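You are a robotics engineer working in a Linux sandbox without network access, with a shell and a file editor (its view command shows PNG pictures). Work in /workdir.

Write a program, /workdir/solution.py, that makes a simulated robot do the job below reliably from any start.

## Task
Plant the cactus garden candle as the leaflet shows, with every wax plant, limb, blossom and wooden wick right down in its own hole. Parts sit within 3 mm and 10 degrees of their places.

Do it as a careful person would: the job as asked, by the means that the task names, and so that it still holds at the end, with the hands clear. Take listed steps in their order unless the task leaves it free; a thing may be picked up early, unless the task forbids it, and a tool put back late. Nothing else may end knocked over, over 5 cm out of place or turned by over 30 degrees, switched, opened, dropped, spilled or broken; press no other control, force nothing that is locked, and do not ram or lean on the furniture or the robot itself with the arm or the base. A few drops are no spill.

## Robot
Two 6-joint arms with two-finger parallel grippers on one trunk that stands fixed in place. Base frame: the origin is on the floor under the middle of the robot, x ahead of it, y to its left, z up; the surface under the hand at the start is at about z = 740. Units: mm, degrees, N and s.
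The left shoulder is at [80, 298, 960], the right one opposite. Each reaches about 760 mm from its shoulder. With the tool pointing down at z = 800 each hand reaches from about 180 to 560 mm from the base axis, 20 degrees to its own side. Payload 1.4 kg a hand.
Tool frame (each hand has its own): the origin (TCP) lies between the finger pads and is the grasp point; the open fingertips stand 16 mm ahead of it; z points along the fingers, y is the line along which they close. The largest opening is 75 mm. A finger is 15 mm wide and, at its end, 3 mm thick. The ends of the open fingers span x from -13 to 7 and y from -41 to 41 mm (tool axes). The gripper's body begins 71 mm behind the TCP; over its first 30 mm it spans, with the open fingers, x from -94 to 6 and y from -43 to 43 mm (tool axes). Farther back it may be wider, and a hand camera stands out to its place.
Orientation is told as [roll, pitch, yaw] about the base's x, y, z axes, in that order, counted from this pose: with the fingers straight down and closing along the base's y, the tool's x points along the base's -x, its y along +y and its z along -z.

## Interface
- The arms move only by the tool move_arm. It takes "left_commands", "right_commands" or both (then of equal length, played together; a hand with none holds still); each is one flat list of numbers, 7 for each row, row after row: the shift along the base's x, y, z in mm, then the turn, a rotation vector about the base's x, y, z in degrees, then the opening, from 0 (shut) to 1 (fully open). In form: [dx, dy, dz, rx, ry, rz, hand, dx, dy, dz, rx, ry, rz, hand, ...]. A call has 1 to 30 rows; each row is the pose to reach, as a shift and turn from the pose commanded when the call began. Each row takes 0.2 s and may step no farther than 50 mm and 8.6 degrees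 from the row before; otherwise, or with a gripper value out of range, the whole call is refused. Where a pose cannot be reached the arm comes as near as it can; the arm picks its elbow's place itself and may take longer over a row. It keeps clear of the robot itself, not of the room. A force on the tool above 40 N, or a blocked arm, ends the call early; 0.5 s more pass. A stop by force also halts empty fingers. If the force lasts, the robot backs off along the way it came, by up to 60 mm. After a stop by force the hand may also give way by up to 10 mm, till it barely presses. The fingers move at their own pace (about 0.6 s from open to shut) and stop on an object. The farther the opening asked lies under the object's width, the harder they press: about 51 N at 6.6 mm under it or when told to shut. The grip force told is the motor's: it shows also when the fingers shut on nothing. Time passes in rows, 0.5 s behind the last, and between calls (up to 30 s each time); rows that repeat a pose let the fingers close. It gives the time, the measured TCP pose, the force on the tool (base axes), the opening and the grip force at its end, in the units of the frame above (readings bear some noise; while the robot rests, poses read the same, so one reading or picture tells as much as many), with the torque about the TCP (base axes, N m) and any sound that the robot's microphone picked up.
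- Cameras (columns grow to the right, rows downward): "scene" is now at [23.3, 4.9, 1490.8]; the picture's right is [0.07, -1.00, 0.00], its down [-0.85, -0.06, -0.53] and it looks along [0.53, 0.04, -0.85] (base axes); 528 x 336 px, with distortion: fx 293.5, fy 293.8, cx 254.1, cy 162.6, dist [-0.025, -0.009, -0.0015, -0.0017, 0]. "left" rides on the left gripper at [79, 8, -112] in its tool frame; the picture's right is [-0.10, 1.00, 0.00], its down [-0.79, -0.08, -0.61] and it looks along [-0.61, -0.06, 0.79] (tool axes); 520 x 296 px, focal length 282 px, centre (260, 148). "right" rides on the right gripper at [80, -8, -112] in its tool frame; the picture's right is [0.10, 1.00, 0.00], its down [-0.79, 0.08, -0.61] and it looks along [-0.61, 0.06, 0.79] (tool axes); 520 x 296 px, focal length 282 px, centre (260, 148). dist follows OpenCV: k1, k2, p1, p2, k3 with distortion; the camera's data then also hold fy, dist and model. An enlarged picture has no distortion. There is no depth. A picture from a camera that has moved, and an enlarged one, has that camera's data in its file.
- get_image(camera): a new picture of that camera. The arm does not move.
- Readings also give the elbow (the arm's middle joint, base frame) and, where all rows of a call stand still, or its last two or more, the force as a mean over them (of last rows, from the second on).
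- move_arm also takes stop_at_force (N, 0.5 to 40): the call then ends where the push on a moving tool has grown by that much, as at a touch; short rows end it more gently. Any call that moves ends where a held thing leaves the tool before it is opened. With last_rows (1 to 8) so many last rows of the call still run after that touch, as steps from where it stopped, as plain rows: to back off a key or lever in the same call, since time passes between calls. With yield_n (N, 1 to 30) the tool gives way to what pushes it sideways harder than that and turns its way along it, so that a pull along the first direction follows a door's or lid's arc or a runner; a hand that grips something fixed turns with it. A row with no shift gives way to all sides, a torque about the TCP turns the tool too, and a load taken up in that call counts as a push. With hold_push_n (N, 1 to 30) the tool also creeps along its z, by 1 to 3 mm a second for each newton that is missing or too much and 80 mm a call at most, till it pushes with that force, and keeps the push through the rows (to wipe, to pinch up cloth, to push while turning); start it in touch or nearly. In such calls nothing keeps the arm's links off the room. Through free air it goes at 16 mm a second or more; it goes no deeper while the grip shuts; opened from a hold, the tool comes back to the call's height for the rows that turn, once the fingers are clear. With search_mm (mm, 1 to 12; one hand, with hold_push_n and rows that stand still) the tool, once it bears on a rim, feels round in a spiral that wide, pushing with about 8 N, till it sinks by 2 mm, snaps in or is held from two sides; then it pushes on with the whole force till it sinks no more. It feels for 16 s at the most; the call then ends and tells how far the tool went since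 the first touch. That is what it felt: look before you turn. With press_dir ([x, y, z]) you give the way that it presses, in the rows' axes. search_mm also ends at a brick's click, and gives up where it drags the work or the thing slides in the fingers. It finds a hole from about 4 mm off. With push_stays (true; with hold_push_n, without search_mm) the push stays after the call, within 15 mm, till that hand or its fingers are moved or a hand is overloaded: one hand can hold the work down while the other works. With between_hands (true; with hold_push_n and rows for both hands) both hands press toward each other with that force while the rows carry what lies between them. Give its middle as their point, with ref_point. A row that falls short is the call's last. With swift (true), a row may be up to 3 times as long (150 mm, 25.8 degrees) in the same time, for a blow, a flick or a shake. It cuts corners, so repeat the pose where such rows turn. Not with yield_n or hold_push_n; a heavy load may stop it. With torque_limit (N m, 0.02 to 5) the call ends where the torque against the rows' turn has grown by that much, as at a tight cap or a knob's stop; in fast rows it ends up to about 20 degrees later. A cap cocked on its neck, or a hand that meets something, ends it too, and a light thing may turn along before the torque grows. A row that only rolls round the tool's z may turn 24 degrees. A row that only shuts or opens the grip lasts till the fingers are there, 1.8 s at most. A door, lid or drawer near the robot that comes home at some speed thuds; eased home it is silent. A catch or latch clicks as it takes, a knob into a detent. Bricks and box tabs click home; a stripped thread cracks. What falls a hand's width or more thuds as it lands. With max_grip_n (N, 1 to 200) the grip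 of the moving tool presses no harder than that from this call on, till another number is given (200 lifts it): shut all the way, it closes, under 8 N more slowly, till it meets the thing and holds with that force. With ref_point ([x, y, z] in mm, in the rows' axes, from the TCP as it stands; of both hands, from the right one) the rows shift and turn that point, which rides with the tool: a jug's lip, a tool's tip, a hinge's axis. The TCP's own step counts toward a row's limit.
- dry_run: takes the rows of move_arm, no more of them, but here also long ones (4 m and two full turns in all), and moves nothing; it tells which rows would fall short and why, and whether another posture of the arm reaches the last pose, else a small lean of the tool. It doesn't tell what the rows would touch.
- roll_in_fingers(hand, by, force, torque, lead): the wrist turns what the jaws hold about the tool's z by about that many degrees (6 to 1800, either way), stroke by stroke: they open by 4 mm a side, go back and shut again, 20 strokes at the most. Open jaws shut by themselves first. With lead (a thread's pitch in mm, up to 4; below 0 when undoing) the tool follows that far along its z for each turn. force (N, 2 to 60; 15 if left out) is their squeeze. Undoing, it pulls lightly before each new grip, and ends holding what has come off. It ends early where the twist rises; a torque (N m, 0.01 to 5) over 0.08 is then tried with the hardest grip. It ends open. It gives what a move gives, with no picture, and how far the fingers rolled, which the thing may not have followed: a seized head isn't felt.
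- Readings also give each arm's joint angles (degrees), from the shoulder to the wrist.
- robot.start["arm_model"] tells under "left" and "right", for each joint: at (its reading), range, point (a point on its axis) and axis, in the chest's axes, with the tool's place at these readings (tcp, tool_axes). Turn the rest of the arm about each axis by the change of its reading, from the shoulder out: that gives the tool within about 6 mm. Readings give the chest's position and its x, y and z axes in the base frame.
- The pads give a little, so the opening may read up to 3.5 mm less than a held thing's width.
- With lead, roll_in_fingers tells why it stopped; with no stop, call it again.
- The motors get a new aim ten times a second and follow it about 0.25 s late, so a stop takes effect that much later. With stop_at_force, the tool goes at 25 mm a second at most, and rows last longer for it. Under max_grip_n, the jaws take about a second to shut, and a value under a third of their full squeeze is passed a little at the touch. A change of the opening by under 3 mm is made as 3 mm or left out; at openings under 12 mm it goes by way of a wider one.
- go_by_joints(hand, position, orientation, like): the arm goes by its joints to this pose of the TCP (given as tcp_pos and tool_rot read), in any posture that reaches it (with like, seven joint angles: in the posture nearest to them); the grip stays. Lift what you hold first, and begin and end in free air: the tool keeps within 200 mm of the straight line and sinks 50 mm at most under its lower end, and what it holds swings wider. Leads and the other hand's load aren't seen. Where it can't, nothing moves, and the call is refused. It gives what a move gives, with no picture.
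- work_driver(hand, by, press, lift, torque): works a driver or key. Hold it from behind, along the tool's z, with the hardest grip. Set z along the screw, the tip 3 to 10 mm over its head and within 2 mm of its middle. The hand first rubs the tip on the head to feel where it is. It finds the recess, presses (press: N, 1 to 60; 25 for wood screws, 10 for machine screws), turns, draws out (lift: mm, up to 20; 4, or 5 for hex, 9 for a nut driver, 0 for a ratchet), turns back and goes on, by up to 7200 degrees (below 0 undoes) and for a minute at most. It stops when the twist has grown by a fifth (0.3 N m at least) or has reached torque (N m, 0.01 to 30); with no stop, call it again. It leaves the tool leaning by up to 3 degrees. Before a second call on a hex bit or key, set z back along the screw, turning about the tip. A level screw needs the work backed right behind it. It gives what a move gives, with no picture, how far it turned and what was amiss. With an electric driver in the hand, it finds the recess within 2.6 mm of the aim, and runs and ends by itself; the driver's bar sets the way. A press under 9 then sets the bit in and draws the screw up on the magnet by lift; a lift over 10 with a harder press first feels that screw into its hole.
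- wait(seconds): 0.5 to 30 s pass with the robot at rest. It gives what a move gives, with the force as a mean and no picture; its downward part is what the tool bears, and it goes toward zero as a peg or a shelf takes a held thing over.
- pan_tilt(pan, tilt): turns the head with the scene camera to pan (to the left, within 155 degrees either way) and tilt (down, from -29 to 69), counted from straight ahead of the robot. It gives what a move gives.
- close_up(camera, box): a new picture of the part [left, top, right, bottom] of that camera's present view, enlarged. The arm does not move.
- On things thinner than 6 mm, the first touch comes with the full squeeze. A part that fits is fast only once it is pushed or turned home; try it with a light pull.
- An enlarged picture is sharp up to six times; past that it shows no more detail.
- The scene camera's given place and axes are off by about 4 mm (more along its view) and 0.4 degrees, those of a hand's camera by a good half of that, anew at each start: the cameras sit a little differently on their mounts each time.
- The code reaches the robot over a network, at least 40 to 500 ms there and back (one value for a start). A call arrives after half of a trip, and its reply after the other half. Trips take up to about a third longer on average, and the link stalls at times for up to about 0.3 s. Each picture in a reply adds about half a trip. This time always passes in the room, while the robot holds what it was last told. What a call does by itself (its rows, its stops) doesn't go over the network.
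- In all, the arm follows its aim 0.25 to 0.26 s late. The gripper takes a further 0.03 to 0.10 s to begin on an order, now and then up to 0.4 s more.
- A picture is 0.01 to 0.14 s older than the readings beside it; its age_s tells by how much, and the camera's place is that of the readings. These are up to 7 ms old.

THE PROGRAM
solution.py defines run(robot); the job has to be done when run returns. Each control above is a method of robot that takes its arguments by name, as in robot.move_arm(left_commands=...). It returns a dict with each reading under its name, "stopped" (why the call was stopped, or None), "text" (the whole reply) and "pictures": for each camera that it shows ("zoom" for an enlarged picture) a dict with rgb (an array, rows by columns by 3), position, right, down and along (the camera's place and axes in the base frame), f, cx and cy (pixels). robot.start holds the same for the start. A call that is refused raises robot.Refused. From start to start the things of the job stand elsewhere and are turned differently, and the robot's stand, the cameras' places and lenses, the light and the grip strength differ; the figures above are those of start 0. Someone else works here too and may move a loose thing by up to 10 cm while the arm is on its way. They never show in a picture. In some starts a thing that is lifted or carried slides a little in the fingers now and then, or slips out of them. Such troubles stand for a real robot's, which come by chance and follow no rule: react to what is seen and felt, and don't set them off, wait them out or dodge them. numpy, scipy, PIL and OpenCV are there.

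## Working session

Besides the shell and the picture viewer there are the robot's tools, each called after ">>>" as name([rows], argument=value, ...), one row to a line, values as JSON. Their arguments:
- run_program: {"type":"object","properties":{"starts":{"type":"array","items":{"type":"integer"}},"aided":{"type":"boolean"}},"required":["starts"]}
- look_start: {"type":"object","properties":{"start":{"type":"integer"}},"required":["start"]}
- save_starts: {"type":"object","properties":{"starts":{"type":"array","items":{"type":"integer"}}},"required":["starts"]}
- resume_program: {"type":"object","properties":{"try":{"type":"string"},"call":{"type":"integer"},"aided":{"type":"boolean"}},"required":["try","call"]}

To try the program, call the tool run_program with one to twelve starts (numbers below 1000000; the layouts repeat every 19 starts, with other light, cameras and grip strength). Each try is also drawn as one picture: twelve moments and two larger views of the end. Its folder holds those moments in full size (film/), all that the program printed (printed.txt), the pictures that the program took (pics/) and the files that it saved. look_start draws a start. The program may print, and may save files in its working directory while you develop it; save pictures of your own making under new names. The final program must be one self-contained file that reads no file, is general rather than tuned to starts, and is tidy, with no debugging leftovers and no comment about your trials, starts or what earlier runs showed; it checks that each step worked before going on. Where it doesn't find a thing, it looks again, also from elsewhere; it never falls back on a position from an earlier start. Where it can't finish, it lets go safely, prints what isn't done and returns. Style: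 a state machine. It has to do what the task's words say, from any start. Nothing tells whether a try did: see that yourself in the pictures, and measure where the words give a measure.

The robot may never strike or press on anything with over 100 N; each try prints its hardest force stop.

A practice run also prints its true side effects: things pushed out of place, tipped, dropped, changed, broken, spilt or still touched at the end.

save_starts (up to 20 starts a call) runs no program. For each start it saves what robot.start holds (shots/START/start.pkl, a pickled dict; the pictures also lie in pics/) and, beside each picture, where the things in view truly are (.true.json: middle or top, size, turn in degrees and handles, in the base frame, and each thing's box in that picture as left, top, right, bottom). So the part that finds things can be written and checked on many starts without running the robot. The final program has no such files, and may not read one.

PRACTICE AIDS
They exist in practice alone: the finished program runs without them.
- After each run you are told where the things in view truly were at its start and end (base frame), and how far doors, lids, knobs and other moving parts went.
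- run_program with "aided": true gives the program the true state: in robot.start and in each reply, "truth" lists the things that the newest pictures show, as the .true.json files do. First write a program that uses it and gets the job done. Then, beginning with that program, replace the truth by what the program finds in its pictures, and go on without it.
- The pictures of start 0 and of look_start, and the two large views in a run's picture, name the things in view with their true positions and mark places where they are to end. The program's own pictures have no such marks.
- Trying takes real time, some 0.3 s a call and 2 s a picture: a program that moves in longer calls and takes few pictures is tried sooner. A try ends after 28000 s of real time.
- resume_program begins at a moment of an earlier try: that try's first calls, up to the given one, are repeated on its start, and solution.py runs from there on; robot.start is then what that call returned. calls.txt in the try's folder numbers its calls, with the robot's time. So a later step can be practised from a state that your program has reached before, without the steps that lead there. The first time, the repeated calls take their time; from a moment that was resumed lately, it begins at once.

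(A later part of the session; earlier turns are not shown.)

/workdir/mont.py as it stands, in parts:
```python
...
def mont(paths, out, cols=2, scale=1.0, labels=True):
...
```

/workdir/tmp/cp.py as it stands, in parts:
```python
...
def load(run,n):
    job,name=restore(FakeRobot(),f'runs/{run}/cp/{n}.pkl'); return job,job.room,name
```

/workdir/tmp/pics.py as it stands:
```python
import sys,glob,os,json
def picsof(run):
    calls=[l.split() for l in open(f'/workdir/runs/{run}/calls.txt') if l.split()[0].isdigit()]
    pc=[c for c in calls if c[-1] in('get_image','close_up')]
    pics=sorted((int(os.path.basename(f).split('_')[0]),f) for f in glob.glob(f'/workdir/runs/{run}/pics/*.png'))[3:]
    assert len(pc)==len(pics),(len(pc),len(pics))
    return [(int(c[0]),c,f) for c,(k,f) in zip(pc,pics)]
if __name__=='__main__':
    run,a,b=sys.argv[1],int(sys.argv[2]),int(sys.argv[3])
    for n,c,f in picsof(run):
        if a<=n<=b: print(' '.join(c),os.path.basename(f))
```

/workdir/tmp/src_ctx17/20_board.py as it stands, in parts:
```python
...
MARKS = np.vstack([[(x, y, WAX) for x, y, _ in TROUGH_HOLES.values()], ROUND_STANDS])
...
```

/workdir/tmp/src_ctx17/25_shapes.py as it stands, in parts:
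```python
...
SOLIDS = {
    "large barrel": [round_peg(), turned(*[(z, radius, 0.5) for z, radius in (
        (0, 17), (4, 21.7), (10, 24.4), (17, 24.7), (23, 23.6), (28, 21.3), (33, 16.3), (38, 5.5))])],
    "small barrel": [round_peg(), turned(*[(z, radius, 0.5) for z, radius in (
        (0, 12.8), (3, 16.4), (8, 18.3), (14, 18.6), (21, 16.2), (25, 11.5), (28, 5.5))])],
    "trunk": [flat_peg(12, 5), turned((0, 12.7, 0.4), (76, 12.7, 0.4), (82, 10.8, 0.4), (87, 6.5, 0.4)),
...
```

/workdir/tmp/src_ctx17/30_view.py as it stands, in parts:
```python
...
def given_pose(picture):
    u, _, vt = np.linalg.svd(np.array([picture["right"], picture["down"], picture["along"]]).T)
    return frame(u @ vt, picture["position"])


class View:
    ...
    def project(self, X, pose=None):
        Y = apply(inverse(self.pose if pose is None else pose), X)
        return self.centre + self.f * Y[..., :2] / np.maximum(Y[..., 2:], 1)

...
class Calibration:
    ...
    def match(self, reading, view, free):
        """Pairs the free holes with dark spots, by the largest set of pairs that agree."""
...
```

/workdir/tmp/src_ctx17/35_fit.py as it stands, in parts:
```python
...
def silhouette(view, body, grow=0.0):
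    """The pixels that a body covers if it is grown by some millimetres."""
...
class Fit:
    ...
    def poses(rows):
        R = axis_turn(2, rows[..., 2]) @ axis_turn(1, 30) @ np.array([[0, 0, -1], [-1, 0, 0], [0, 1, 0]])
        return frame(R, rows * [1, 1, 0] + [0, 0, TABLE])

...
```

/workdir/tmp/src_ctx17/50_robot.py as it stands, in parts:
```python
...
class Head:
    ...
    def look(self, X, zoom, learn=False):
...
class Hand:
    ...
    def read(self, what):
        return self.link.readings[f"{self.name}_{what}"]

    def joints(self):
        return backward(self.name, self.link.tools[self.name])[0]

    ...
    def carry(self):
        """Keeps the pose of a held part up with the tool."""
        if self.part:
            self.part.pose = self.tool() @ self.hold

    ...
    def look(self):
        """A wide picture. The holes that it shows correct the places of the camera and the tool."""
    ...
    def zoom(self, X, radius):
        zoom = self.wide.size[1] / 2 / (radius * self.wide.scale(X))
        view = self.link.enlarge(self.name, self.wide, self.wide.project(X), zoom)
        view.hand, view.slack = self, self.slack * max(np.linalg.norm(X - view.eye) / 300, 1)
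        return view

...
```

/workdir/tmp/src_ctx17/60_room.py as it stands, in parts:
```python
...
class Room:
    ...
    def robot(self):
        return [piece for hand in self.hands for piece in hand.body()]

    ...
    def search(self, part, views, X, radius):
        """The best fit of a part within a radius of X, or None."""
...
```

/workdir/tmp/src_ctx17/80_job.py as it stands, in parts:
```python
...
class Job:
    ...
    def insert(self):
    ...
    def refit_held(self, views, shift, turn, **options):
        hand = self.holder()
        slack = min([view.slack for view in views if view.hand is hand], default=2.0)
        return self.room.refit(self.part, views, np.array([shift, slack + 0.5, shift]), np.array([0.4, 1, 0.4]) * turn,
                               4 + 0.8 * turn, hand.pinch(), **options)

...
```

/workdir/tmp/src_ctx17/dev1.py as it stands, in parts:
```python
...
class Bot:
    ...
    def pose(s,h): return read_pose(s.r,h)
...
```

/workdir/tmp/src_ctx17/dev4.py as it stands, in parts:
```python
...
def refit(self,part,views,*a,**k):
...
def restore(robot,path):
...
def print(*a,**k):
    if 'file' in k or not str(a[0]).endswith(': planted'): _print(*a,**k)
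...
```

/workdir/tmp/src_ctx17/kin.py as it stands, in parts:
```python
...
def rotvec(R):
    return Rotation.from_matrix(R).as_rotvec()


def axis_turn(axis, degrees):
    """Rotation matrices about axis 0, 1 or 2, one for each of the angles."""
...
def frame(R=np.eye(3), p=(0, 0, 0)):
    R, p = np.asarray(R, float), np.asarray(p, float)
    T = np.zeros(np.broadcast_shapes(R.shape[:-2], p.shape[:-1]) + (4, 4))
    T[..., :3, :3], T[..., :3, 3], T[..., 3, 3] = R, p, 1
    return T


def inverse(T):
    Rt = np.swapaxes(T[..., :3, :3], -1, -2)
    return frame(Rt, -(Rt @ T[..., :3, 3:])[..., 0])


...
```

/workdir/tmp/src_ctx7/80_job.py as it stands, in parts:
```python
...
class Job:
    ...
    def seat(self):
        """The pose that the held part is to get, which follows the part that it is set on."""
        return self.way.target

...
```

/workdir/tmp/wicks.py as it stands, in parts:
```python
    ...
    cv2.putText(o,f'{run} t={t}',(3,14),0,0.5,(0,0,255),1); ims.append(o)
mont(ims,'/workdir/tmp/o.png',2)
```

```bash
cd /workdir && export OMP_NUM_THREADS=1 && python tmp/s3.py 071 | cut -c1-400; cat > tmp/m1.py <<'E'
import re,glob,collections,numpy as np
D=collections.defaultdict(list)
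for d in sorted(glob.glob('runs/06[2-9]_start*/trace.txt')+glob.glob('runs/07*_start*/trace.txt')):
    state=''
    for l in open(d):
        m=re.match(r'(\w+) @(\d+)',l)
        if m: state=m[1]; k=0
        m=re.search(r'refit#(\d+) (.*?) (True|False)( FAR)? agree (\S+) clash (\S+) spill (\S+) moved (\[.*?\]) (\[.*?\])(.*)',l)
        if m and state in('release','inspect'):
            a,c,s=map(float,m.group(5,6,7)); mv=np.array(m[8][1:-1].split(),float); tr=np.array(m[9][1:-1].split(),float)
            D[state,m[2]].append((a-2.5*c-0.5*s,a,c,s,np.linalg.norm(mv),np.linalg.norm(tr[:2]),d.split('/')[1],m[1],m[10]))
for k in sorted(D):
    v=np.array([x[:6] for x in D[k]],float)
    print(k,len(v),'margin pct 0/5/50',np.percentile(v[:,0],[0,5,50]).round(2),'fail',(v[:,0]<0.04).sum(),'moved>2.5',(v[:,4]>2.5).sum(),'max',v[:,4].max().round(1),'tilt max',v[:,5].max().round(1))
for k in sorted(D):
    if 'arm' in k[1]:
        for x in sorted(D[k])[:5]: print(k,np.round(x[:6],2),*x[6:])
E
python tmp/m1.py
```

```text
071_start151 
071_start159 low green large barrel 0.68 | barrel/green pick@248: it is not seen before the  | found barrel 0 off z763 m0.6 @256 | found trunk 21 off z775 m0.92 @321 | blossom/orange insert@1307: the right arm does not rea
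071_start160 trunk/green pick@318: the fingers have not close | found trunk 11 off z762 m0.92 @331 | rosette/green hand_over@736: the held thing left the to | found rosette 132 off z759 m0.64 @742
071_start161 arm/green pick@906: out of reach
071_start162 rosette/white insert@855: it has not gone into its h | rosette/white insert@881: it has not gone into its h | rosette/white insert@906: it has not gone into its h
071_start163 barrel/teal pick@555: it is not seen before the  | found barrel 22 off z766 m0.91 @564 | pad/lime cost 16.5
071_start164 
071_start165 rosette/green pick@657: it is not seen before the  | found rosette 77 off z767 m1.2 @665
('inspect', 'blue plump rosette') 40 margin pct 0/5/50 [0.45 0.49 0.74] fail 0 moved>2.5 0 max 1.5 tilt max 2.4
('inspect', 'brown wick') 85 margin pct 0/5/50 [0.31 0.54 0.83] fail 0 moved>2.5 4 max 2.8 tilt max 1.7
('inspect', 'green arm') 80 margin pct 0/5/50 [0.19 0.24 0.38] fail 0 moved>2.5 0 max 2.3 tilt max 2.8
('inspect', 'green large barrel') 24 margin pct 0/5/50 [0.46 0.49 0.69] fail 0 moved>2.5 0 max 0.6 tilt max 1.9
('inspect', 'green plump rosette') 40 margin pct 0/5/50 [0.25 0.53 0.83] fail 0 moved>2.5 0 max 1.9 tilt max 2.5
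('inspect', 'green trunk') 19 margin pct 0/5/50 [0.5 0.5 0.6] fail 0 moved>2.5 0 max 1.5 tilt max 2.2
('inspect', 'lime large pad') 26 margin pct 0/5/50 [0.35 0.41 0.68] fail 0 moved>2.5 0 max 1.6 tilt max 2.1
('inspect', 'lime small pad') 86 margin pct 0/5/50 [0.   0.18 0.51] fail 2 moved>2.5 0 max 1.7 tilt max 3.8
('inspect', 'orange blossom') 39 margin pct 0/5/50 [0.29 0.53 0.74] fail 0 moved>2.5 0 max 1.1 tilt max 2.1
('inspect', 'pink blossom') 40 margin pct 0/5/50 [0.19 0.46 0.6 ] fail 0 moved>2.5 0 max 1.1 tilt max 1.6
('inspect', 'purple leafy rosette') 40 margin pct 0/5/50 [0.5  0.56 0.84] fail 0 moved>2.5 0 max 1.3 tilt max 1.5
('inspect', 'red rose') 40 margin pct 0/5/50 [0.14 0.59 0.8 ] fail 0 moved>2.5 0 max 1.3 tilt max 1.6
('inspect', 'teal small barrel') 23 margin pct 0/5/50 [0.29 0.57 0.73] fail 0 moved>2.5 0 max 1.0 tilt max 1.6
('inspect', 'white pale rosette') 40 margin pct 0/5/50 [0.4  0.49 0.72] fail 0 moved>2.5 1 max 3.2 tilt max 0.5
('inspect', 'yellow blossom') 40 margin pct 0/5/50 [0.36 0.4  0.56] fail 0 moved>2.5 0 max 1.3 tilt max 2.1
('release', 'blue plump rosette') 42 margin pct 0/5/50 [0.55 0.57 0.79] fail 0 moved>2.5 0 max 0.8 tilt max 2.8
('release', 'brown wick') 85 margin pct 0/5/50 [0.45 0.72 0.9 ] fail 0 moved>2.5 0 max 1.9 tilt max 2.9
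('release', 'green arm') 84 margin pct 0/5/50 [0.25 0.27 0.42] fail 0 moved>2.5 0 max 1.9 tilt max 2.9
('release', 'green large barrel') 45 margin pct 0/5/50 [0.63 0.68 0.82] fail 0 moved>2.5 1 max 2.8 tilt max 2.2
('release', 'green plump rosette') 42 margin pct 0/5/50 [0.42 0.55 0.69] fail 0 moved>2.5 0 max 1.4 tilt max 1.8
('release', 'green trunk') 44 margin pct 0/5/50 [0.51 0.6  0.7 ] fail 0 moved>2.5 0 max 2.0 tilt max 0.9
('release', 'lime large pad') 48 margin pct 0/5/50 [0.51 0.64 0.78] fail 0 moved>2.5 0 max 1.8 tilt max 5.0
('release', 'lime small pad') 131 margin pct 0/5/50 [0.34 0.41 0.62] fail 0 moved>2.5 2 max 3.3 tilt max 7.4
('release', 'orange blossom') 42 margin pct 0/5/50 [0.38 0.42 0.56] fail 0 moved>2.5 0 max 1.1 tilt max 2.9
('release', 'pink blossom') 40 margin pct 0/5/50 [0.53 0.56 0.63] fail 0 moved>2.5 0 max 1.2 tilt max 1.3
('release', 'purple leafy rosette') 42 margin pct 0/5/50 [0.43 0.69 0.84] fail 0 moved>2.5 0 max 1.7 tilt max 1.6
('release', 'red rose') 41 margin pct 0/5/50 [0.52 0.67 0.79] fail 0 moved>2.5 0 max 1.0 tilt max 2.9
('release', 'teal small barrel') 41 margin pct 0/5/50 [0.72 0.89 0.92] fail 0 moved>2.5 0 max 0.6 tilt max 2.0
('release', 'white pale rosette') 40 margin pct 0/5/50 [0.33 0.39 0.48] fail 0 moved>2.5 0 max 2.0 tilt max 0.5
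('release', 'yellow blossom') 41 margin pct 0/5/50 [0.46 0.51 0.57] fail 0 moved>2.5 0 max 1.3 tilt max 1.5
('inspect', 'green arm') [0.19 0.19 0.   0.   0.51 0.95] 071_start165 128  l(0.4)[0. 0.] r(0.4)[-0.  -0.1] s(1.0)[ 0.  -0.1]
('inspect', 'green arm') [0.21 0.21 0.   0.   1.22 0.85] 069_start143 128  l(0.4)[-0.1  0.1] r(0.4)[0.  0.1] s(1.0)[ 0.3 -0.1]
('inspect', 'green arm') [0.22 0.22 0.   0.   0.4  2.83] 071_start159 135  r(0.4)[0.2 0.2] s(1.0)[ 0.2 -0. ]
('inspect', 'green arm') [0.23 0.23 0.   0.   0.71 0.73] 069_start144 135  l(0.3)[0. 0.] s(1.0)[ 0.4 -0.1]
('inspect', 'green arm') [0.24 0.24 0.   0.   0.2  0.2 ] 068_start142 127  l(0.3)[-0.  0.] s(1.0)[0.1 0.1]
('release', 'green arm') [0.25 0.25 0.   0.   0.63 0.71] 069_start144 87  l(1.0)[-0.1 -0.1] r(0.3)[0.  0.1]
('release', 'green arm') [0.25 0.25 0.   0.   1.04 1.4 ] 069_start147 75  l(0.5)[0. 0.] r(1.0)[2.  0.4]
('release', 'green arm') [0.26 0.26 0.   0.   0.2  0.1 ] 068_start140 76  l(1.0)[0.1 0. ] r(0.4)[0. 0.]
('release', 'green arm') [0.26 0.26 0.   0.   0.99 1.14] 064_start115 77  l(0.3)[-0.   0.1] r(1.0)[2.3 0.5]
('release', 'green arm') [0.27 0.27 0.   0.   0.93 0.71] 071_start161 64  l(0.3)[-0.   0.1] r(1.0)[0.8 0.3]
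```

```bash
cd /workdir && python - <<'E'
import sys,pickle,cv2; sys.path.insert(0,'.'); sys.path.insert(0,'tmp')
from mont import mont
from pics import picsof
P=picsof('070_start151')
ims=[]
for n,c,f in P:
    if n in (1044,1048,1049,1050,1057,1059):
        im=cv2.imread(f); s=620/max(im.shape[:2]); im=cv2.resize(im,None,fx=s,fy=s,interpolation=cv2.INTER_CUBIC)[:360]
        cv2.putText(im,f'{n} {c[1]}',(3,14),0,0.5,(0,0,255),1); ims.append(im)
mont(ims,'tmp/o.png',2)
E
awk '$1>=1030 && $1<=1135' runs/070_start151/calls.txt | awk '{printf "%s:%s:%s ", $1,$2,substr($4,1,4)}'
```

```text
1030:1340.2:clos 1031:1344.0:move 1032:1347.1:move 1033:1350.4:move 1034:1352.1:move 1035:1353.9:move 1036:1355.5:move 1037:1362.1:move 1038:1365.3:move 1039:1365.4:get_ 1040:1365.6:get_ 1041:1365.8:clos 1042:1365.9:clos 1043:1366.5:clos 1044:1366.6:clos 1045:1368.1:move 1046:1371.1:move 1047:1371.2:get_ 1048:1371.4:clos 1049:1371.5:clos 1050:1371.7:clos 1051:1372.3:dry_ 1052:1373.5:move 1053:1373.8:dry_ 1054:1376.4:move 1055:1376.5:get_ 1056:1376.6:get_ 1057:1376.8:clos 1058:1377.0:get_ 1059:1377.1:clos 1060:1377.3:clos 1061:1379.2:wait 1062:1379.3:dry_ 1063:1383.3:move 1064:1384.5:move 1065:1384.6:dry_ 1066:1388.7:move 1067:1388.8:clos 1068:1388.9:clos 1069:1389.1:clos 1070:1390.2:dry_ 1071:1394.8:move 1072:1395.0:dry_ 1073:1398.4:move 1074:1398.5:get_ 1075:1398.7:get_ 1076:1398.8:clos 1077:1399.0:get_ 1078:1399.2:clos 1079:1399.6:dry_ 1080:1401.5:move 1081:1401.7:dry_ 1082:1406.3:move 1083:1406.4:get_ 1084:1406.5:get_ 1085:1406.7:clos 1086:1406.8:get_ 1087:1407.0:clos 1088:1407.6:dry_ 1089:1412.5:move 1090:1412.6:dry_ 1091:1417.2:move 1092:1417.3:clos 1093:1417.4:clos 1094:1417.6:clos 1095:1417.7:clos 1096:1417.9:clos 1097:1418.0:clos 1098:1418.2:clos 1099:1418.3:clos 1100:1418.7:dry_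 1101:1422.7:move 1102:1422.9:dry_ 1103:1427.5:move 1104:1427.6:get_ 1105:1427.7:get_ 1106:1427.9:clos 1107:1428.0:get_ 1108:1428.2:clos 1109:1428.3:clos 1110:1429.2:dry_ 1111:1430.4:move 1112:1430.5:clos 1113:1430.8:get_ 1114:1430.9:clos 1115:1431.1:clos 1116:1431.7:dry_ 1117:1435.7:move 1118:1435.8:dry_ 1119:1440.4:move 1120:1440.6:dry_ 1121:1444.7:move 1122:1444.7:get_ 1123:1444.9:get_ 1124:1445.1:dry_ 1125:1447.1:move 1126:1447.4:get_ 1127:1447.6:dry_ 1128:1451.0:move 1129:1451.1:get_ 1130:1451.3:dry_ 1131:1455.3:move 1132:1455.4:get_ 1133:1455.6:get_ 1134:1455.8:dry_ 1135:1459.9:move 
```

View /workdir/tmp/o.png

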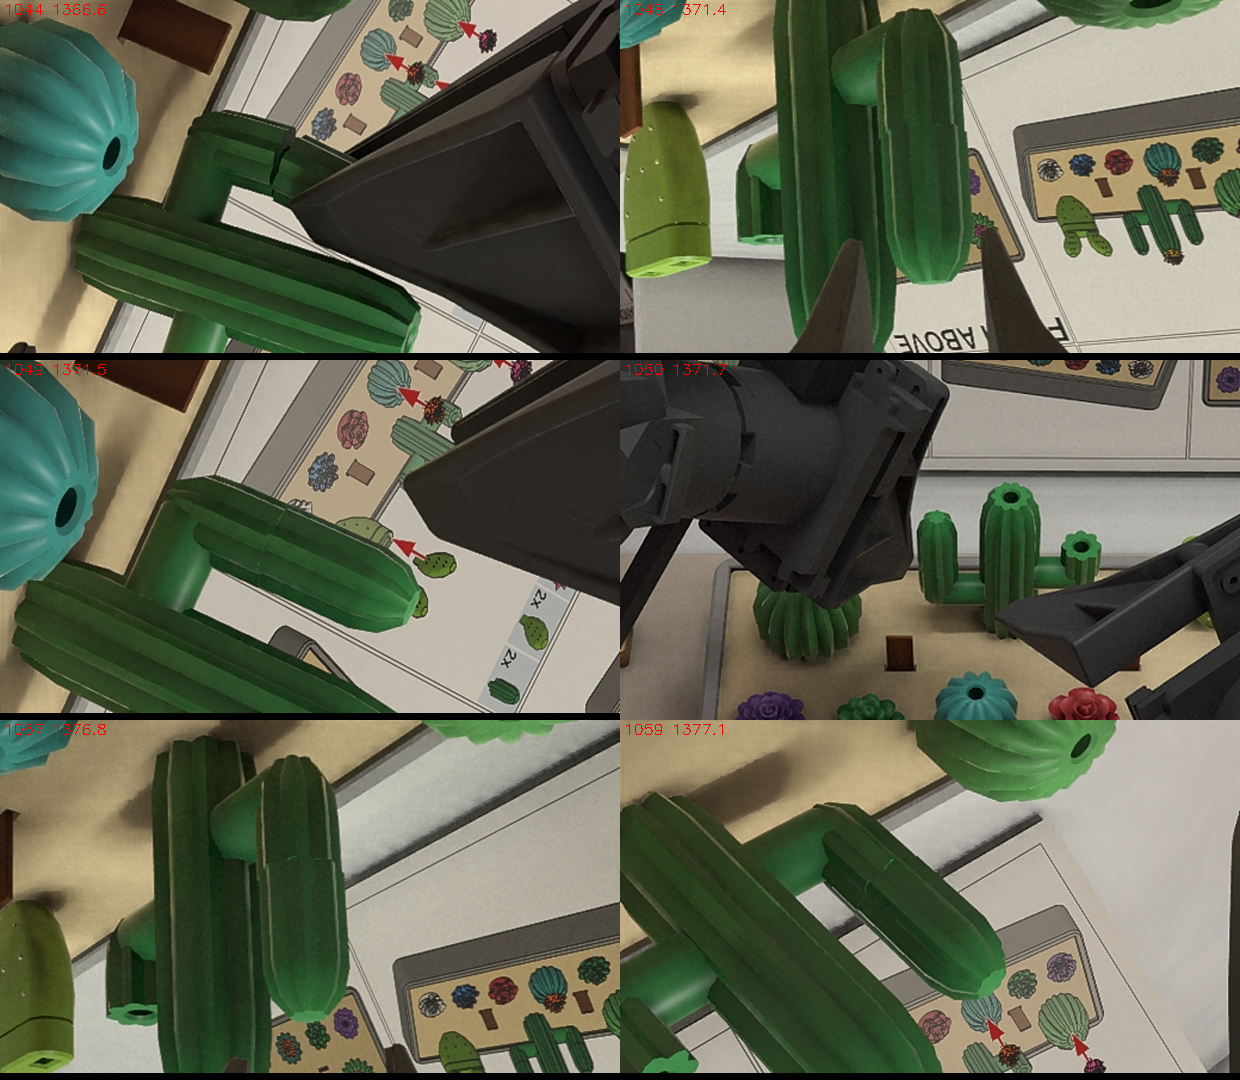

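```bash
cd /workdir && sed -n 1,200p src/50_robot.py; grep -n "release\|green arm\|trunk" runs/071_start151/trace.txt | grep -A7 -B6 "release" | grep "green arm\|green trunk" | cut -c1-220 | tail -22
```

```text
# ---------------------------------------------------------------- the robot
FRICTION = np.array([0.15, 0.4, 0.3, 0.25, 0.25, 0.2])
# The joints' stiffness in N mm for each square degree.
STIFFNESS = np.array([80, 80, 80, 20, 10, 10]) * 1000 * np.radians(1) ** 2
FULL_OPENING, STANDOFF, LIFT = 75.0, 38.0, 32.0
# The squeeze in newtons of one hand, and of each of two hands on the same small part, whose petals bear the sum.
GRIP_FORCE, SHARED_GRIP_FORCE = 20.0, 11.0
LEVERS = np.array([11, 11, 8, 5, 3.5, 2.5])


class Trouble(Exception):
    """A step did not go as planned."""


class Link:
    """The line to the robot. It keeps the latest readings and the board's place."""

    def __init__(self, robot):
        self.robot, self.readings = robot, dict(robot.start)
        self.tools = {hand: read_pose(self.readings, hand) for hand in SIDE}
        self.base = np.eye(4)
        self.free = np.ones(len(MARKS), bool)

    def call(self, name, **arguments):
        reply = getattr(self.robot, name)(**arguments)
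        self.readings.update(reply)
        self.tools.update({hand: read_pose(reply, hand) for hand in SIDE if hand + "_tcp_pos" in reply})
        return reply

    def enlarge(self, camera, wide, middle, zoom):
        half = wide.size / 2 / np.clip(zoom, 1, 6)
        middle = np.clip(middle, half, wide.size - half)
        box = [float(v) for v in (*(middle - half), *(middle + half))]
        picture = self.call("close_up", camera=camera, box=box)["pictures"]["zoom"]
        return View(picture, wide.pose @ inverse(wide.given) @ given_pose(picture), wide.cast)


class Head:
    """The scene camera."""

    def __init__(self, link):
        self.link = link
        self.calibration = Calibration(self.cameras, [8, 8, 6, 0.8, 0.8, 0.8], [0.2, 0.2, 0.2, 0.01, 0.01, 0.01])
        self.wide = None

    def cameras(self, given, errors):
        T = self.link.base @ given
        return frame(twist(errors)[..., :3, :3] @ T[:3, :3], T[:3, 3] + errors[..., :3])

    def turn(self, pan, tilt):
        self.link.call("pan_tilt", pan=pan, tilt=tilt)
        picture = self.link.call("get_image", camera="scene")["pictures"]["scene"]
        self.wide = View(picture, given_pose(picture))

    def look(self, X, zoom, learn=False):
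        self.wide.pose = self.cameras(self.wide.given, self.calibration.errors)
        view = self.link.enlarge("scene", self.wide, self.wide.project(X), zoom)
        if learn:
            self.calibration.learn(view.given, view, self.link.free)
            view.pose = self.cameras(view.given, self.calibration.errors)
        return view


def tool_of_camera(R, mount, ray, X, distance):
    """Tool frames of the turns R whose camera has X on a ray of its own."""
    return frame(R, X - R @ (mount[:3, 3] + distance * mount[:3, :3] @ ray))


def fall_risk(X):
    """Grows with the height of places, and as they near the table's front edge."""
    return (-170 - X[..., 0]).clip(0) + 0.3 * (X[..., 2] - 880).clip(0)


def in_sight(camera, X, share):
    """Whether a place lies within a share of the field of a hand's camera."""
    Y = apply(inverse(camera), X)
    return (np.abs(Y[:2]) < share * Y[2] * np.array([0.92, 0.52])).all()


class Hand:
    """An arm with its gripper and camera. Frames are true ones, joints are as read."""

    def __init__(self, link, name):
        self.link, self.name, self.other = link, name, None
        self.aim, self.opening, self.force = self.joints(), FULL_OPENING, GRIP_FORCE
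        self.part, self.hold, self.width = None, None, 0.0
        self.wide, self.cast, self.slack = None, 0j, 2.0
        self.lag, self.side, self.play = np.zeros(6), np.ones(6), np.zeros(18)
        self.mount = self.given_mount = inverse(link.tools[name]) @ given_pose(link.readings["pictures"][name])
        self.root = frame(p=[60, 300 * SIDE[name], 960])
        self.calibration = Calibration(self.cameras,
                                       [2, 2, 2, 2.5, 2.5, 3, 8, 8, 4, 0.7, 1.2, 1] + [0.3] * 6,
                                       [0.12, 0.08, 0.1, 0.18, 0.18, 0.12] + [0] * 12)

    def read(self, what):
        return self.link.readings[f"{self.name}_{what}"]

    def joints(self):
        return backward(self.name, self.link.tools[self.name])[0]

    def trailing(self):
        """How far the tool lies from its aim."""
        return apart(forward(self.name, self.aim), self.link.tools[self.name])[0]

    def base(self, errors):
        return self.link.base @ self.root @ twist(errors[..., 6:12]) @ inverse(self.root)

    def errors(self):
        """The arm's lasting errors, and those that the last pictures showed in its present posture."""
        return self.calibration.errors + self.play

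    def frames(self, q, errors=None):
        errors = self.errors() if errors is None else errors
        return self.base(errors) @ np.array(links(self.name, q + errors[..., :6]))

    def cameras(self, q, errors=None):
        errors = self.errors() if errors is None else errors
        return self.frames(q, errors)[-1] @ twist(errors[..., 12:]) @ self.mount

    def tool(self):
        return self.frames(self.joints())[-1]

    def pinch(self):
        """The frame about which a held part can turn in the fingers."""
        return self.tool() @ frame(p=[0, 0, 8])

    def body(self):
        frames = self.frames(self.joints())
        return list(zip(LINKS, frames)) + gripper(self.name, frames[-1], self.read("finger_gap"))

    def carry(self):
        """Keeps the pose of a held part up with the tool."""
        if self.part:
            self.part.pose = self.tool() @ self.hold

    def slipped(self):
        """Whether the fingers have shut farther than their grasp allows."""
        return self.read("finger_gap") < 0.6 * self.width - 2

    def mend(self, shift, slack):
        """Takes in that the tool truly lies by a shift from where it was thought to be, within a slack."""
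        self.play[6:9] += shift @ self.link.base[:3, :3]
        self.slack = min(self.slack, slack)
        self.wide.pose = shifted(self.wide.pose, shift)
        self.carry()

    def in_view(self):
        """The solids of the gripper that its own camera can see."""
        return gripper(self.name, self.tool(), self.read("finger_gap"))[:7]

    def solve(self, T):
        """Joints for true tool frames, and the degrees that they keep from their ends, both as read and in truth."""
        errors = self.errors()
        q, margin = backward(self.name, inverse(self.base(errors)) @ T)
        q, true_margin = q - errors[:6], backward(self.name, inverse(self.link.base) @ T)[1]
        return q, np.min([margin, true_margin + 3, np.minimum(q - LOW, HIGH - q).min(-1)], axis=0)

    def room(self, q, terrain, least=0, opening=None, body=None):
        """The tiers of margin that rows of joints keep from the terrain, the arm itself, and a body.

        Left to itself, it takes the gripper as it is, with its load, and the other arm for the body.
        """
        frames, (points, needs) = self.frames(q), gripper_points(self.name, self.opening if opening is None else opening)
        if opening is None and self.part:
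            cloud = PART_CLOUDS[self.part.kind]
            points, needs = np.vstack([points, apply(self.hold, cloud.points)]), np.r_[needs, cloud.needs]
        if body is None:
            body = self.other.body() + (self.other.part.body() if self.other.part not in (None, self.part) else [])
        X, needs = apply(frames[-1], points), np.maximum(needs, np.reshape(least, (-1, 1))) + np.zeros((len(q), 1), int)
        tiers = terrain.room(X, needs)
        clear = tiers > 0
        frames, X, needs = frames[:, clear], X[clear], needs[clear]
        upper, *lower = [apply(T, cloud.points) for T, cloud in zip(frames, LINK_CLOUDS)]
        lower = np.concatenate(lower, axis=1)
        itself = np.minimum(room_from(apply(inverse(frames[0]), X), 5, [(LINKS[0], np.eye(4))]),
                            room_from(X, 5, [(SHOULDER, self.link.base @ self.root)]))
        itself[(np.abs(upper[..., 1]) > WALLS).any(1)] = 0
        tiers[clear] = np.min([tiers[clear], 2 * itself, terrain.room(lower, np.array(5)), room_from(X, needs, body),
                               room_from(np.concatenate([upper, lower], axis=1), 5, body)], axis=0)
        return tiers

    def aloof(self, q):
        """Whether rows of joints leave the other arm room to work."""
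        *frames, tools = self.frames(q)
        X = [apply(T, cloud.points) for T, cloud in zip(frames, LINK_CLOUDS)]
        X.append(apply(tools, gripper_points(self.name, self.opening)[0]))
        return room_from(np.concatenate(X, axis=1), 9, self.other.body()) > 0

    def route(self, goal, terrain):
        """A short and clear path of joints to the goal that the robot accepts, or None.

        It leads through stations: first a few over and behind its ends, then ever more that are strewn about.
        """
        def cost(a, b):
            length = np.linalg.norm((b - a) * LEVERS)
            q = np.linspace(a, b, int(length / 8) + 2)
            places = self.frames(q)[-1][:, :3, 3]
            from_ends = cdist(places, ends[:, :3, 3])
362:pick @932 t1196 cpu124 green arm left cost 1.0 lean 53 w 17 at [ -94. -230.  757.] tilt 0
364:   refit#64 green arm True agree 0.77 clash 0.00 spill 0.00 moved [0.2 0.2 0.4] [ 0.2  0.3 -0. ] l(2.0)[-1.1  2.8] r(0.7)[0.2 0.4]
370:   refit#65 green arm True agree 0.34 clash 0.00 spill 0.00 moved [ 3.6 -1.2  2. ] [-2.  -1.9 -0.1] l(0.4)[0.7 0.3] r(0.7)[-0.8 -0.3]
374:   refit#66 green trunk True agree 0.80 clash 0.00 spill 0.00 moved [ 0.1 -0.   0. ] [-0.2 -0.3 -0. ] l(2.0)[-0.7  1.6] r(2.0)[ 1.4 -1.8]
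375:   refit#67 green trunk True agree 0.85 clash 0.00 spill 0.00 moved [ 0. -0. -0.] [0.2 0.1 0. ] l(0.4)[0. 0.] r(0.3)[ 0. -0.] r(0.3)[-0.1  0. ]
376:   refit#68 green arm True agree 0.35 clash 0.00 spill 0.00 moved [-3.6 -0.6 -1.5] [ 0.3  2.7 -0.1] l(0.3)[-0.3 -0. ] r(0.3)[-0.   0.1] r(0.3)[ 0.  -0.1]
382:   refit#69 green arm True agree 0.12 clash 0.00 spill 0.00 moved [-0.7 -1.1  0. ] [-0. -0. -0.] l(2.0)[-0.3  0.8] r(0.3)[-0.  0.]
384:   refit#70 green arm True agree 0.46 clash 0.00 spill 0.00 moved [-0.2  0.2  0.4] [1.  0.5 0. ] l(2.0)[0.8 0.8] r(0.3)[ 0.1 -0.1] s(1.0)[0.4 0.5]
388:pick @989 t1268 cpu130 green arm right cost 9.0 lean 1 w 17 at [-239. -233.  749.] tilt 91
390:   refit#71 green arm True agree 0.72 clash 0.00 spill 0.00 moved [ 0.1  0.1 -0.2] [ 0.1  0.8 -0.3] r(2.0)[-0.1 -2.3] s(1.0)[-0.2 -0.5]
397:   refit#72 green arm True agree 0.43 clash 0.00 spill 0.05 moved [ 0.4 -0.4 -0.3] [ 0.1  0.2 -0.4] r(1.0)[-0.4 -0.1] s(1.0)[-0.3 -0.2]
401:   refit#73 green arm True agree 0.39 clash 0.00 spill 0.01 moved [ 0.6 -0.1  0.8] [ 0.1  0.3 -0. ] l(2.0)[-0.  -1.5] r(0.4)[ 0.1 -0. ] s(1.0)[ 0.5 -0.5]
407:   refit#74 green arm True agree 0.45 clash 0.00 spill 0.00 moved [-1.2  0.7  1. ] [ 0.1 -0.2  0.6] l(0.4)[-0.   0.3] r(0.4)[0.1 0.1] s(1.0)[ 0.  -0.4]
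411:   refit#75 green trunk True agree 0.58 clash 0.00 spill 0.00 moved [-0.  -0.   0.1] [-0.2  0.2  1.2] l(2.0)[-0.3  1. ] r(2.0)[-1.   1.5]
412:   refit#76 green trunk True agree 0.49 clash 0.00 spill 0.00 moved [-0. -0.  0.] [-0.  -0.1  0. ] l(0.4)[-0. -0.] r(0.5)[-0.  0.] r(0.5)[-0.  0.]
413:   refit#77 green arm True agree 0.34 clash 0.00 spill 0.00 moved [-1.7 -0.5  0.1] [ 0.5 -1.7  0. ] l(0.3)[0.  0.1] r(0.3)[0. 0.] r(0.3)[ 0.2 -0.1]
419:   refit#78 green arm True agree 0.09 clash 0.00 spill 0.00 moved [-0.1 -0.  -0.4] [ 0.4 -0.3 -0. ] l(1.0)[-0.1 -0.3] r(0.3)[-0. -0.]
421:   refit#79 green arm True agree 0.36 clash 0.00 spill 0.00 moved [-0.2 -0.2  0.9] [ 0.1 -0.7  0.1] l(1.0)[-0.4  0.9] r(0.3)[0.2 0. ]
518:   refit#101 green trunk True agree 0.63 clash 0.00 spill 0.00 moved [0.1 0.  0.1] [ 0.2 -0.7 -2.2] l(0.4)[ 0.1 -0. ] r(2.0)[0.5 3. ] s(1.0)[ 0.1 -0.6]
519:   refit#102 green trunk True agree 0.60 clash 0.00 spill 0.00 moved [-0.  0. -0.] [ 0.1  0.2 -0.2] l(0.3)[ 0. -0.] r(0.5)[ 0.1 -0.1] s(0.3)[-0.  0.] l(2.0)[ 0.2 -1.2]
595:   refit#129 green arm True agree 0.25 clash 0.00 spill 0.00 moved [ 0.2 -0.   0.7] [ 0.   1.1 -0.2] l(0.4)[ 0.1 -0.1] s(1.0)[ 0.3 -0.1]
596:   refit#130 green arm True agree 0.26 clash 0.00 spill 0.00 moved [-0.1 -0.   0.4] [ 0.2 -0.7  0.1] r(0.4)[-0.  0.] s(1.0)[0.4 0.4]
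```

```bash
cd /workdir && sed -n 200,423p src/50_robot.py | grep -n "def look" -A42; sed -n 360,386p runs/071_start151/trace.txt | cut -c1-150 | grep -v refit; grep -n "class View" -A45 src/30_view.py
```

```text
175:    def look(self):
176-        """A wide picture. The holes that it shows correct the places of the camera and the tool."""
177-        for _ in range(4):
178-            picture, before = self.link.call("get_image", camera=self.name)["pictures"][self.name], self.link.tools[self.name]
179-            self.link.tools[self.name] = given_pose(picture) @ inverse(self.given_mount)
180-            if apart(before, self.link.tools[self.name])[0] < 1:
181-                break
182-        q = self.joints()
183-        self.wide = View(picture, self.cameras(q), self.cast)
184-        errors, marks = self.calibration.learn(q, self.wide, self.link.free)
185-        if marks:
186-            self.play, self.slack = errors - self.calibration.errors, 0.4
187-        self.wide.pose = self.cameras(q)
188-        self.carry()
189-
190-    def zoom(self, X, radius):
191-        zoom = self.wide.size[1] / 2 / (radius * self.wide.scale(X))
192-        view = self.link.enlarge(self.name, self.wide, self.wide.project(X), zoom)
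193-        view.hand, view.slack = self, self.slack * max(np.linalg.norm(X - view.eye) / 300, 1)
194-        return view
195-
196-    def find_fingers(self, views):
197-        """Learns where the camera truly sits, from what stays dark in like views before several grounds."""
198-        tool, gap = self.tool(), self.read("finger_gap")
199-        view, body = views[-1], gripper(self.name, np.eye(4), gap)
200-        tips = [Solid(apply(pose, solid.corners)) for solid, pose in (body[0], body[3])]
201-        near = silhouette(view, [(solid, tool) for solid in tips], 5)
202-        rest = silhouette(view, [(solid, tool @ pose) for solid, pose in body[1:3] + body[4:]], 2)
203-        grey = cv2.GaussianBlur(np.max([view.rgb.max(2) for view in views], axis=0), (0, 0), 0.6)
204-        dark = grey < cv2.threshold(grey[near], 0, 1, cv2.THRESH_OTSU)[0]
205-        view.slack = 0.01
206-        fit = Fit(tips, [Sight(view, dark & near, ~dark, rest)], tool, tool, [3, 3, 3, 0.05, 0.05, 0.05], 4)
207-        if fit.clash < 0.03:
208-            self.mount = inverse(fit.pose) @ tool @ self.mount
209-
210:    def lookouts(self, X, distances):
211-        """Joints from which the camera faces X, with the camera's frames."""
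212-        heading, lean, roll = np.meshgrid(np.arange(-135, 136, 15), np.arange(-12, 100, 11), (-80, -40, 0, 40, 80))
213-        R = tool_turn(heading.ravel(), lean.ravel(), roll.ravel())
214-        tools = np.concatenate([tool_of_camera(R, self.mount, unit(np.array([0, down, 1])), X, distance)
215-                                for down in (0, -0.3) for distance in distances])
216-        q, margin = self.solve(tools)
217-        good = (margin > 10) & (np.abs(q[:, 4]) < 70) & (tools[:, 2, 3] > TABLE + 50)
218-        return q[good], tools[good] @ self.mount
219-
220-    def marks_in_view(self, cameras):
221-        Y = apply(inverse(cameras), MARKS[self.link.free])
222-        steep = (cameras[:, None, 2, 3] - MARKS[self.link.free, 2]) > 0.28 * np.linalg.norm(Y, axis=-1)
223-        return (steep & (np.abs(Y[..., :2]) < Y[..., 2:] * [0.88, 0.5]).all(-1) & (Y[..., 2] < 520)
224-                & ((Y[..., 1] < -0.1 * Y[..., 2]) | (np.abs(Y[..., 0]) < 0.2 * Y[..., 2]))).sum(1)
   holes 12.0 shift 0.2
choose @932 t1196 cpu121 
pick @932 t1196 cpu124 green arm left cost 1.0 lean 53 w 17 at [ -94. -230.  757.] tilt 0
    l creep [ 0.   0.1 -1. ] gap  F [1.0, -0.3, -0.1]
    l creep [ 0.2 -0.1  0.8] gap  F [-2.0, 3.2, 2.0]
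    closed left 16.2 16.5
    withdraw True 30
check_hold @944 t1226 cpu125 
    closed left 16.2 15.9
plan_on @950 t1226 cpu125 
line_up @950 t1226 cpu125 cost 0.1 lean 50 to [ 30.  37. 824.]
    l creep [ 1.1 -1.2  3.2] gap  F [-3.8, 1.8, -0.1]
insert @964 t1238 cpu126 
    l creep [ 0.2 -0.4  1.4] gap  F [-4.4, 1.4, -0.1]
    press 1.5 0 part at [-3.1  0.2  2.3] F [4.9, -1.9, -0.3]
    press 1.5 0 part at [-0.5  1.4 -0.3] F [-4.9, 3.3, 2.5]
    press 0.5 0 part at [0.7 0.6 1.6] F [3.5, -1.7, -0.5]
release @974 t1252 cpu126 
take_stock @981 t1257 cpu127 
   holes 12.0 shift 0.2
40:class View:
41-    """A picture with the place of its camera."""
42-
43-    def __init__(self, picture, pose, cast=0j):
44-        self.rgb, self.f, self.cast = np.asarray(picture["rgb"]), picture["f"], cast
45-        self.centre = np.array([picture["cx"], picture["cy"]], float)
46-        self.size = np.array(self.rgb.shape[1::-1])
47-        self.given, self.pose, self.slack = given_pose(picture), pose, 1.0
48-        self.hand, self.robot = None, []
49-
50-    @cached_property
51-    def chroma(self):
52-        """Colour apart from brightness: red over green as the real part, blue over green as the imaginary one."""
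53-        logs = np.log(cv2.GaussianBlur(self.rgb.astype(np.float32), (0, 0), 0.8) + 4)
54-        return (logs[..., 0] - logs[..., 1] + 1j * (logs[..., 2] - logs[..., 1]) - self.cast).astype(np.complex64)
55-
56-    @cached_property
57-    def nearest(self):
58-        """How far each pixel's chroma lies from the nearest colour of a part."""
59-        return np.min([off_colour(self.chroma, colour) for colour in COLOURS if colour != "plain"], axis=0)
60-
61-    @cached_property
62-    def plain(self):
63-        return off_colour(self.chroma, "plain")
64-
65-    @property
66-    def eye(self):
67-        return self.pose[:3, 3]
68-
69-    def project(self, X, pose=None):
70-        Y = apply(inverse(self.pose if pose is None else pose), X)
71-        return self.centre + self.f * Y[..., :2] / np.maximum(Y[..., 2:], 1)
72-
73-    def rays(self, uv):
74-        d = (np.asarray(uv, float) - self.centre) / self.f
75-        return unit(np.concatenate([d, np.ones_like(d[..., :1])], -1)) @ self.pose[:3, :3].T
76-
77-    def ground(self, uv, z):
78-        d = self.rays(uv)
79-        return self.eye + d * (z - self.eye[2]) / d[..., 2:]
80-
81-    def scale(self, X):
82-        """Pixels to the millimetre at these places."""
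83-        return self.f / np.maximum((X - self.eye) @ self.pose[:3, 2], 1)
84-
85-    def mend(self, miss, slack):
```

```bash
cd /workdir && cat > tmp/rp.py <<'E'
import os,sys,glob,json,re
os.chdir('/workdir/tmp'); os.makedirs('w_start151',exist_ok=True); os.chdir('w_start151')
sys.path.insert(0,'/workdir/tmp')
for f in sorted(glob.glob('/workdir/src/[0-9]*.py'))+['/workdir/src/dev3.py','/workdir/src/dev4.py']: exec(compile(open(f).read(),f,'exec'))
from pics import picsof
def loadpic(f):
    d=json.load(open(f[:-4]+'.json')); d['rgb']=cv2.imread(f)[...,::-1].copy(); return d
class R:
    class Refused(Exception): pass
    start={}
    def get_image(self,camera): return dict(pictures={camera:self.next})
    def close_up(self,camera,box): return dict(pictures=dict(zoom=self.next))
rob=R(); job,_=restore(rob,'/workdir/runs/071_start151/cp/950.pkl'); r=job.room
note=_print
P={n:f for n,c,f in picsof('070_start151')}
def play(a,b):
    V=[]
    for n in range(a,b+1):
        if n not in P: continue
        rob.next=d=loadpic(P[n]); cam=P[n].split('_')[-1][:-4]
        if cam!='zoom':
            h=r.hands[cam=='right']; r.link.tools[cam]=given_pose(d)@inverse(h.given_mount)
            if np.abs(h.joints()-h.aim).max()>8: h.play=np.zeros(18); h.slack=2.0
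            h.aim=h.joints(); h.look()
        else:
            h=min(r.hands,key=lambda h: np.linalg.norm(h.wide.given[:3,3]-d['position']) if h.wide else 1e9)
            if d['position'][2]>1400: v=r.head.look(np.zeros(3),6)
            else: v=h.zoom(np.array([30,37,836.]),40)
            v.n=n; V.append(v)
    for v in V: v.robot=r.robot()
    return V
arm=job.part; trunk=r.parts[1]
for h in r.hands: h.part=None
E
cat > tmp/rp1.py <<'E'
exec(open('/workdir/tmp/rp.py').read())
print(sorted(n for n in P if 1000<n<1062))
arm.pose=None
for a,b in((1005,1015),(1020,1027),(1028,1030)):
    V=play(a,b); print([v.n for v in V]); r.refit(trunk,V,0.3,np.array([1,1,2]),about=frame(p=trunk.pose[:3,3]),loose=False)
    print(trunk.pose[:3,3].round(1),np.degrees(rotvec(trunk.pose[:3,:3]@axis_turn(2,90))))
g=job.goals[11]; seat=g.poses()[0][0]; print(seat)
for a,b in((1039,1044),(1047,1050),(1055,1060)):
    V=play(a,b); print([v.n for v in V]); arm.pose=seat
    if a>1045: r.refit(arm,V,np.array([0.4,0.4,2]),2,4,frame(p=seat[:3,3]),loose=False)
E
OMP_NUM_THREADS=1 python tmp/rp1.py
```

```text
[1001, 1002, 1003, 1009, 1010, 1011, 1012, 1013, 1014, 1015, 1021, 1022, 1023, 1024, 1025, 1026, 1029, 1030, 1039, 1040, 1041, 1042, 1043, 1044, 1047, 1048, 1049, 1050, 1055, 1056, 1057, 1058, 1059, 1060]
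[1011, 1014, 1015]
   refit#0 green trunk True agree 0.77 clash 0.00 spill 0.05 moved [0.1 0.  0.1] [-0.8 -0.8  2.5] l(2.0)[-1.   2.4] r(2.3)[0.5 0.3] r(2.3)[0.5 0.3]
[ 30.1   5.  783.1] [-0.82 -0.82  2.49]
[1025, 1026]
   refit#1 green trunk True agree 0.65 clash 0.00 spill 0.03 moved [0.2 0.  0.2] [-4.2 -0.8 -0.7] l(2.0)[1.7 2.6] r(0.4)[0.  0.3]
[ 30.3   5.1 783.3] [-5.06 -1.56  1.86]
[1030]
   refit#2 green trunk True agree 0.79 clash 0.00 spill 0.00 moved [ 0.  0. -0.] [-0.5 -0.4 -0.3] r(2.0)[ 0.6 -1.8]
[ 30.3   5.1 783.3] [-5.58 -1.9   1.54]
[[  0.03   1.    -0.03  28.07]
 [ -0.99   0.03   0.1   40.9 ]
 [  0.1    0.03   0.99 820.91]
 [  0.     0.     0.     1.  ]]
[1041, 1042, 1043, 1044]
[1048, 1049, 1050]
   refit#3 green arm True agree 0.51 clash 0.00 spill 0.00 moved [ 0.4 -1.9  5.3] [5.9 1.8 0.4] l(2.0)[ 2.  -0.4] r(0.4)[-0.5  1.5] s(1.0)[ 1.2 -0. ]
[1057, 1059, 1060]
   refit#4 green arm True agree 0.51 clash 0.00 spill 0.01 moved [ 0.9 -1.6  3.5] [6.3 3.7 0.2] l(2.0)[-1.   1.7] r(0.4)[-1.   1.2] s(1.0)[ 1.5 -0.2]
```

```bash
cd /workdir && cat > tmp/rp1.py <<'E'
exec(open('/workdir/tmp/rp.py').read())
L=r.hands[0]; L.part=arm; L.hold=inverse(job.way.grasp); T0=trunk.pose
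def rep(): print('   trunk',trunk.pose[:3,3].round(1),np.degrees(rotvec(trunk.pose[:3,:3]@axis_turn(2,90))),'arm',arm.pose[:3,3].round(1),arm.pose[:3,2])
V=[]
for a,b in((1005,1015),(1020,1027),(1028,1030)):
    if a==1020: V=[]
    V+=play(a,b); L.carry(); print([v.n for v in V]); r.refit(trunk,V,0.3,np.array([1,1,2]),about=frame(p=trunk.pose[:3,3]),loose=False); rep()
    if a!=1020: job.refit_held(V,1.8,3,pegs=True); rep()
g=job.goals[11]; seat=g.poses()[0][0]; print(seat[:3,3])
for a,b in((1039,1044),(1047,1050),(1055,1060)):
    V=play(a,b); print([v.n for v in V])
    if a>1045: L.part=None; arm.pose=seat; r.refit(arm,V,np.array([0.4,0.4,2]),2,4,frame(p=seat[:3,3]),loose=False)
    else: job.refit_held(V,1.2,3); rep()
E
OMP_NUM_THREADS=1 python tmp/rp1.py; awk '$1>=985 && $1<=1031' runs/070_start151/calls.txt | awk '{printf "%s:%s:%s ", $1,$2,substr($4,1,4)}'
```

```text
[1011, 1014, 1015]
   refit#0 green trunk True agree 0.73 clash 0.00 spill 0.00 moved [ 0.1 -0.   0.1] [-0.9 -0.4  2.6] l(2.0)[-1.1  2.3] r(2.3)[0.6 0.3] r(2.3)[0.6 0.2]
   trunk [ 30.1   5.  783.1] [-0.85 -0.43  2.56] arm [ 31.8  37.5 831.8] [-0.02 -0.03  1.  ]
   refit#1 green arm False FAR agree 0.16 clash 0.01 spill 0.01 moved [1.7 2.9 1.1] [-10.8 -19.7   0.6] l(0.4)[-0.2 -0.6] r(0.4)[-0.2  0.8] r(0.4)[ 0.1 -0.1]
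   trunk [ 30.1   5.  783.1] [-0.85 -0.43  2.56] arm [ 31.8  37.5 831.8] [-0.02 -0.03  1.  ]
[1025, 1026]
   refit#2 green trunk True agree 0.62 clash 0.00 spill 0.00 moved [0.2 0.  0.2] [-4.1 -0.8 -0.6] l(2.0)[1.6 2.6] r(0.4)[-0.1  0.3]
   trunk [ 30.2   5.  783.3] [-4.96 -1.13  1.96] arm [ 29.4  42.3 829.1] [ 0.07 -0.13  0.99]
[1025, 1026, 1030]
   refit#3 green trunk True agree 0.68 clash 0.00 spill 0.00 moved [ 0.2 -0.1  0. ] [-0.5 -0.3  0.3] l(0.4)[-0.2 -0.1] r(0.3)[-0.2  0.1] r(2.0)[ 0.5 -2.2]
   trunk [ 30.4   4.9 783.3] [-5.48 -1.43  2.22] arm [ 29.6  42.4 829.2] [ 0.07 -0.13  0.99]
   refit#4 green arm True agree 0.32 clash 0.00 spill 0.00 moved [-1.7 -0.2  1.1] [0.2 1.8 0.1] l(0.3)[-0.3  0.1] r(0.3)[-0.1 -0.2] r(0.3)[ 0.3 -0.2]
   trunk [ 30.4   4.9 783.3] [-5.48 -1.43  2.22] arm [ 27.9  42.2 830.3] [ 0.1  -0.13  0.99]
[ 28.13  40.64 821.02]
[1041, 1042, 1043, 1044]
   refit#5 green arm True agree 0.10 clash 0.00 spill 0.00 moved [-0.3  0.2 -0.6] [ 0.4  0.2 -0. ] l(2.0)[0.4 0.1] r(0.3)[-0. -0.] l(2.0)[-0.1 -0.2] r(0.3)[-0.  0.]
   trunk [ 30.4   4.9 783.3] [-5.48 -1.43  2.22] arm [ 28.7  40.4 824.9] [ 0.04 -0.01  1.  ]
[1048, 1049, 1050]
   refit#6 green arm True agree 0.42 clash 0.00 spill 0.00 moved [ 0.4 -2.1  5.5] [ 6.3  1.9 -0.3] l(2.0)[ 2.2 -0.8] r(0.3)[-0.3  1.1] s(1.0)[0.6 0.3]
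[1057, 1059, 1060]
   refit#7 green arm True agree 0.53 clash 0.00 spill 0.01 moved [ 0.8 -1.5  3.4] [6.1 3.5 0.3] l(2.0)[-0.9  1.6] r(0.4)[-0.9  1.1] s(1.0)[ 1.4 -0.2]
985:1284.2:clos 986:1284.4:clos 987:1291.8:move 988:1292.0:dry_ 989:1298.2:move 990:1300.8:move 991:1300.9:get_ 992:1301.1:clos 993:1301.3:get_ 994:1301.4:clos 995:1304.2:move 996:1307.7:move 997:1309.7:move 998:1312.5:move 999:1312.6:get_ 1000:1312.7:get_ 1001:1312.9:get_ 1002:1313.0:get_ 1003:1313.2:clos 1004:1313.5:dry_ 1005:1317.0:move 1006:1320.1:move 1007:1320.3:dry_ 1008:1323.3:move 1009:1323.4:get_ 1010:1323.5:get_ 1011:1323.7:clos 1012:1323.9:get_ 1013:1324.0:get_ 1014:1324.2:clos 1015:1324.5:clos 1016:1326.8:move 1017:1329.2:move 1018:1329.3:dry_ 1019:1330.7:move 1020:1334.7:move 1021:1334.8:get_ 1022:1335.0:get_ 1023:1335.1:get_ 1024:1335.3:get_ 1025:1335.5:clos 1026:1335.6:clos 1027:1336.0:dry_ 1028:1340.0:move 1029:1340.1:get_ 1030:1340.2:clos 1031:1344.0:move 
```

```bash
cd /workdir && cat > tmp/rp2.py <<'E'
exec(open('/workdir/tmp/rp.py').read())
L=r.hands[0]; L.part=arm; L.hold=inverse(job.way.grasp); T0=trunk.pose
ims=[]
def draw(v,pose,col,im):
    m=silhouette(v,[(s,pose) for s in SOLIDS['trunk']]).astype(np.uint8)
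    c,_=cv2.findContours(m,cv2.RETR_LIST,cv2.CHAIN_APPROX_NONE); cv2.drawContours(im,c,-1,col,1)
for a,b in((1005,1014),(1020,1027),(1028,1030),(1047,1049)):
    V=play(a,b); L.carry()
    for v in V:
        im=v.rgb[...,::-1].copy(); draw(v,T0,(0,255,255),im)
        for X in MARKS[:12]: cv2.circle(im,tuple(int(t) for t in v.project(X)),2,(0,0,255),-1)
        s=620/im.shape[1]; im=cv2.resize(im,None,fx=s,fy=s); cv2.putText(im,f'{v.n} {v.hand.name} {v.slack:.1f}',(3,14),0,0.5,(0,0,255),1); ims.append(im)
    if a==1020:
        for h in r.hands:
            v=h.wide; im=v.rgb[...,::-1].copy(); draw(v,T0,(0,255,255),im)
            for X in MARKS[r.link.free]: cv2.circle(im,tuple(int(t) for t in v.project(X)),1,(0,0,255),-1)
            s=620/im.shape[1]; wide=cv2.resize(im,None,fx=s,fy=s)
        ims.append(wide)
sys.path.insert(0,'/workdir'); from mont import mont
mont(ims,'/workdir/tmp/o.png',2)
E
OMP_NUM_THREADS=1 python tmp/rp2.py
```

```text
(no output)
```

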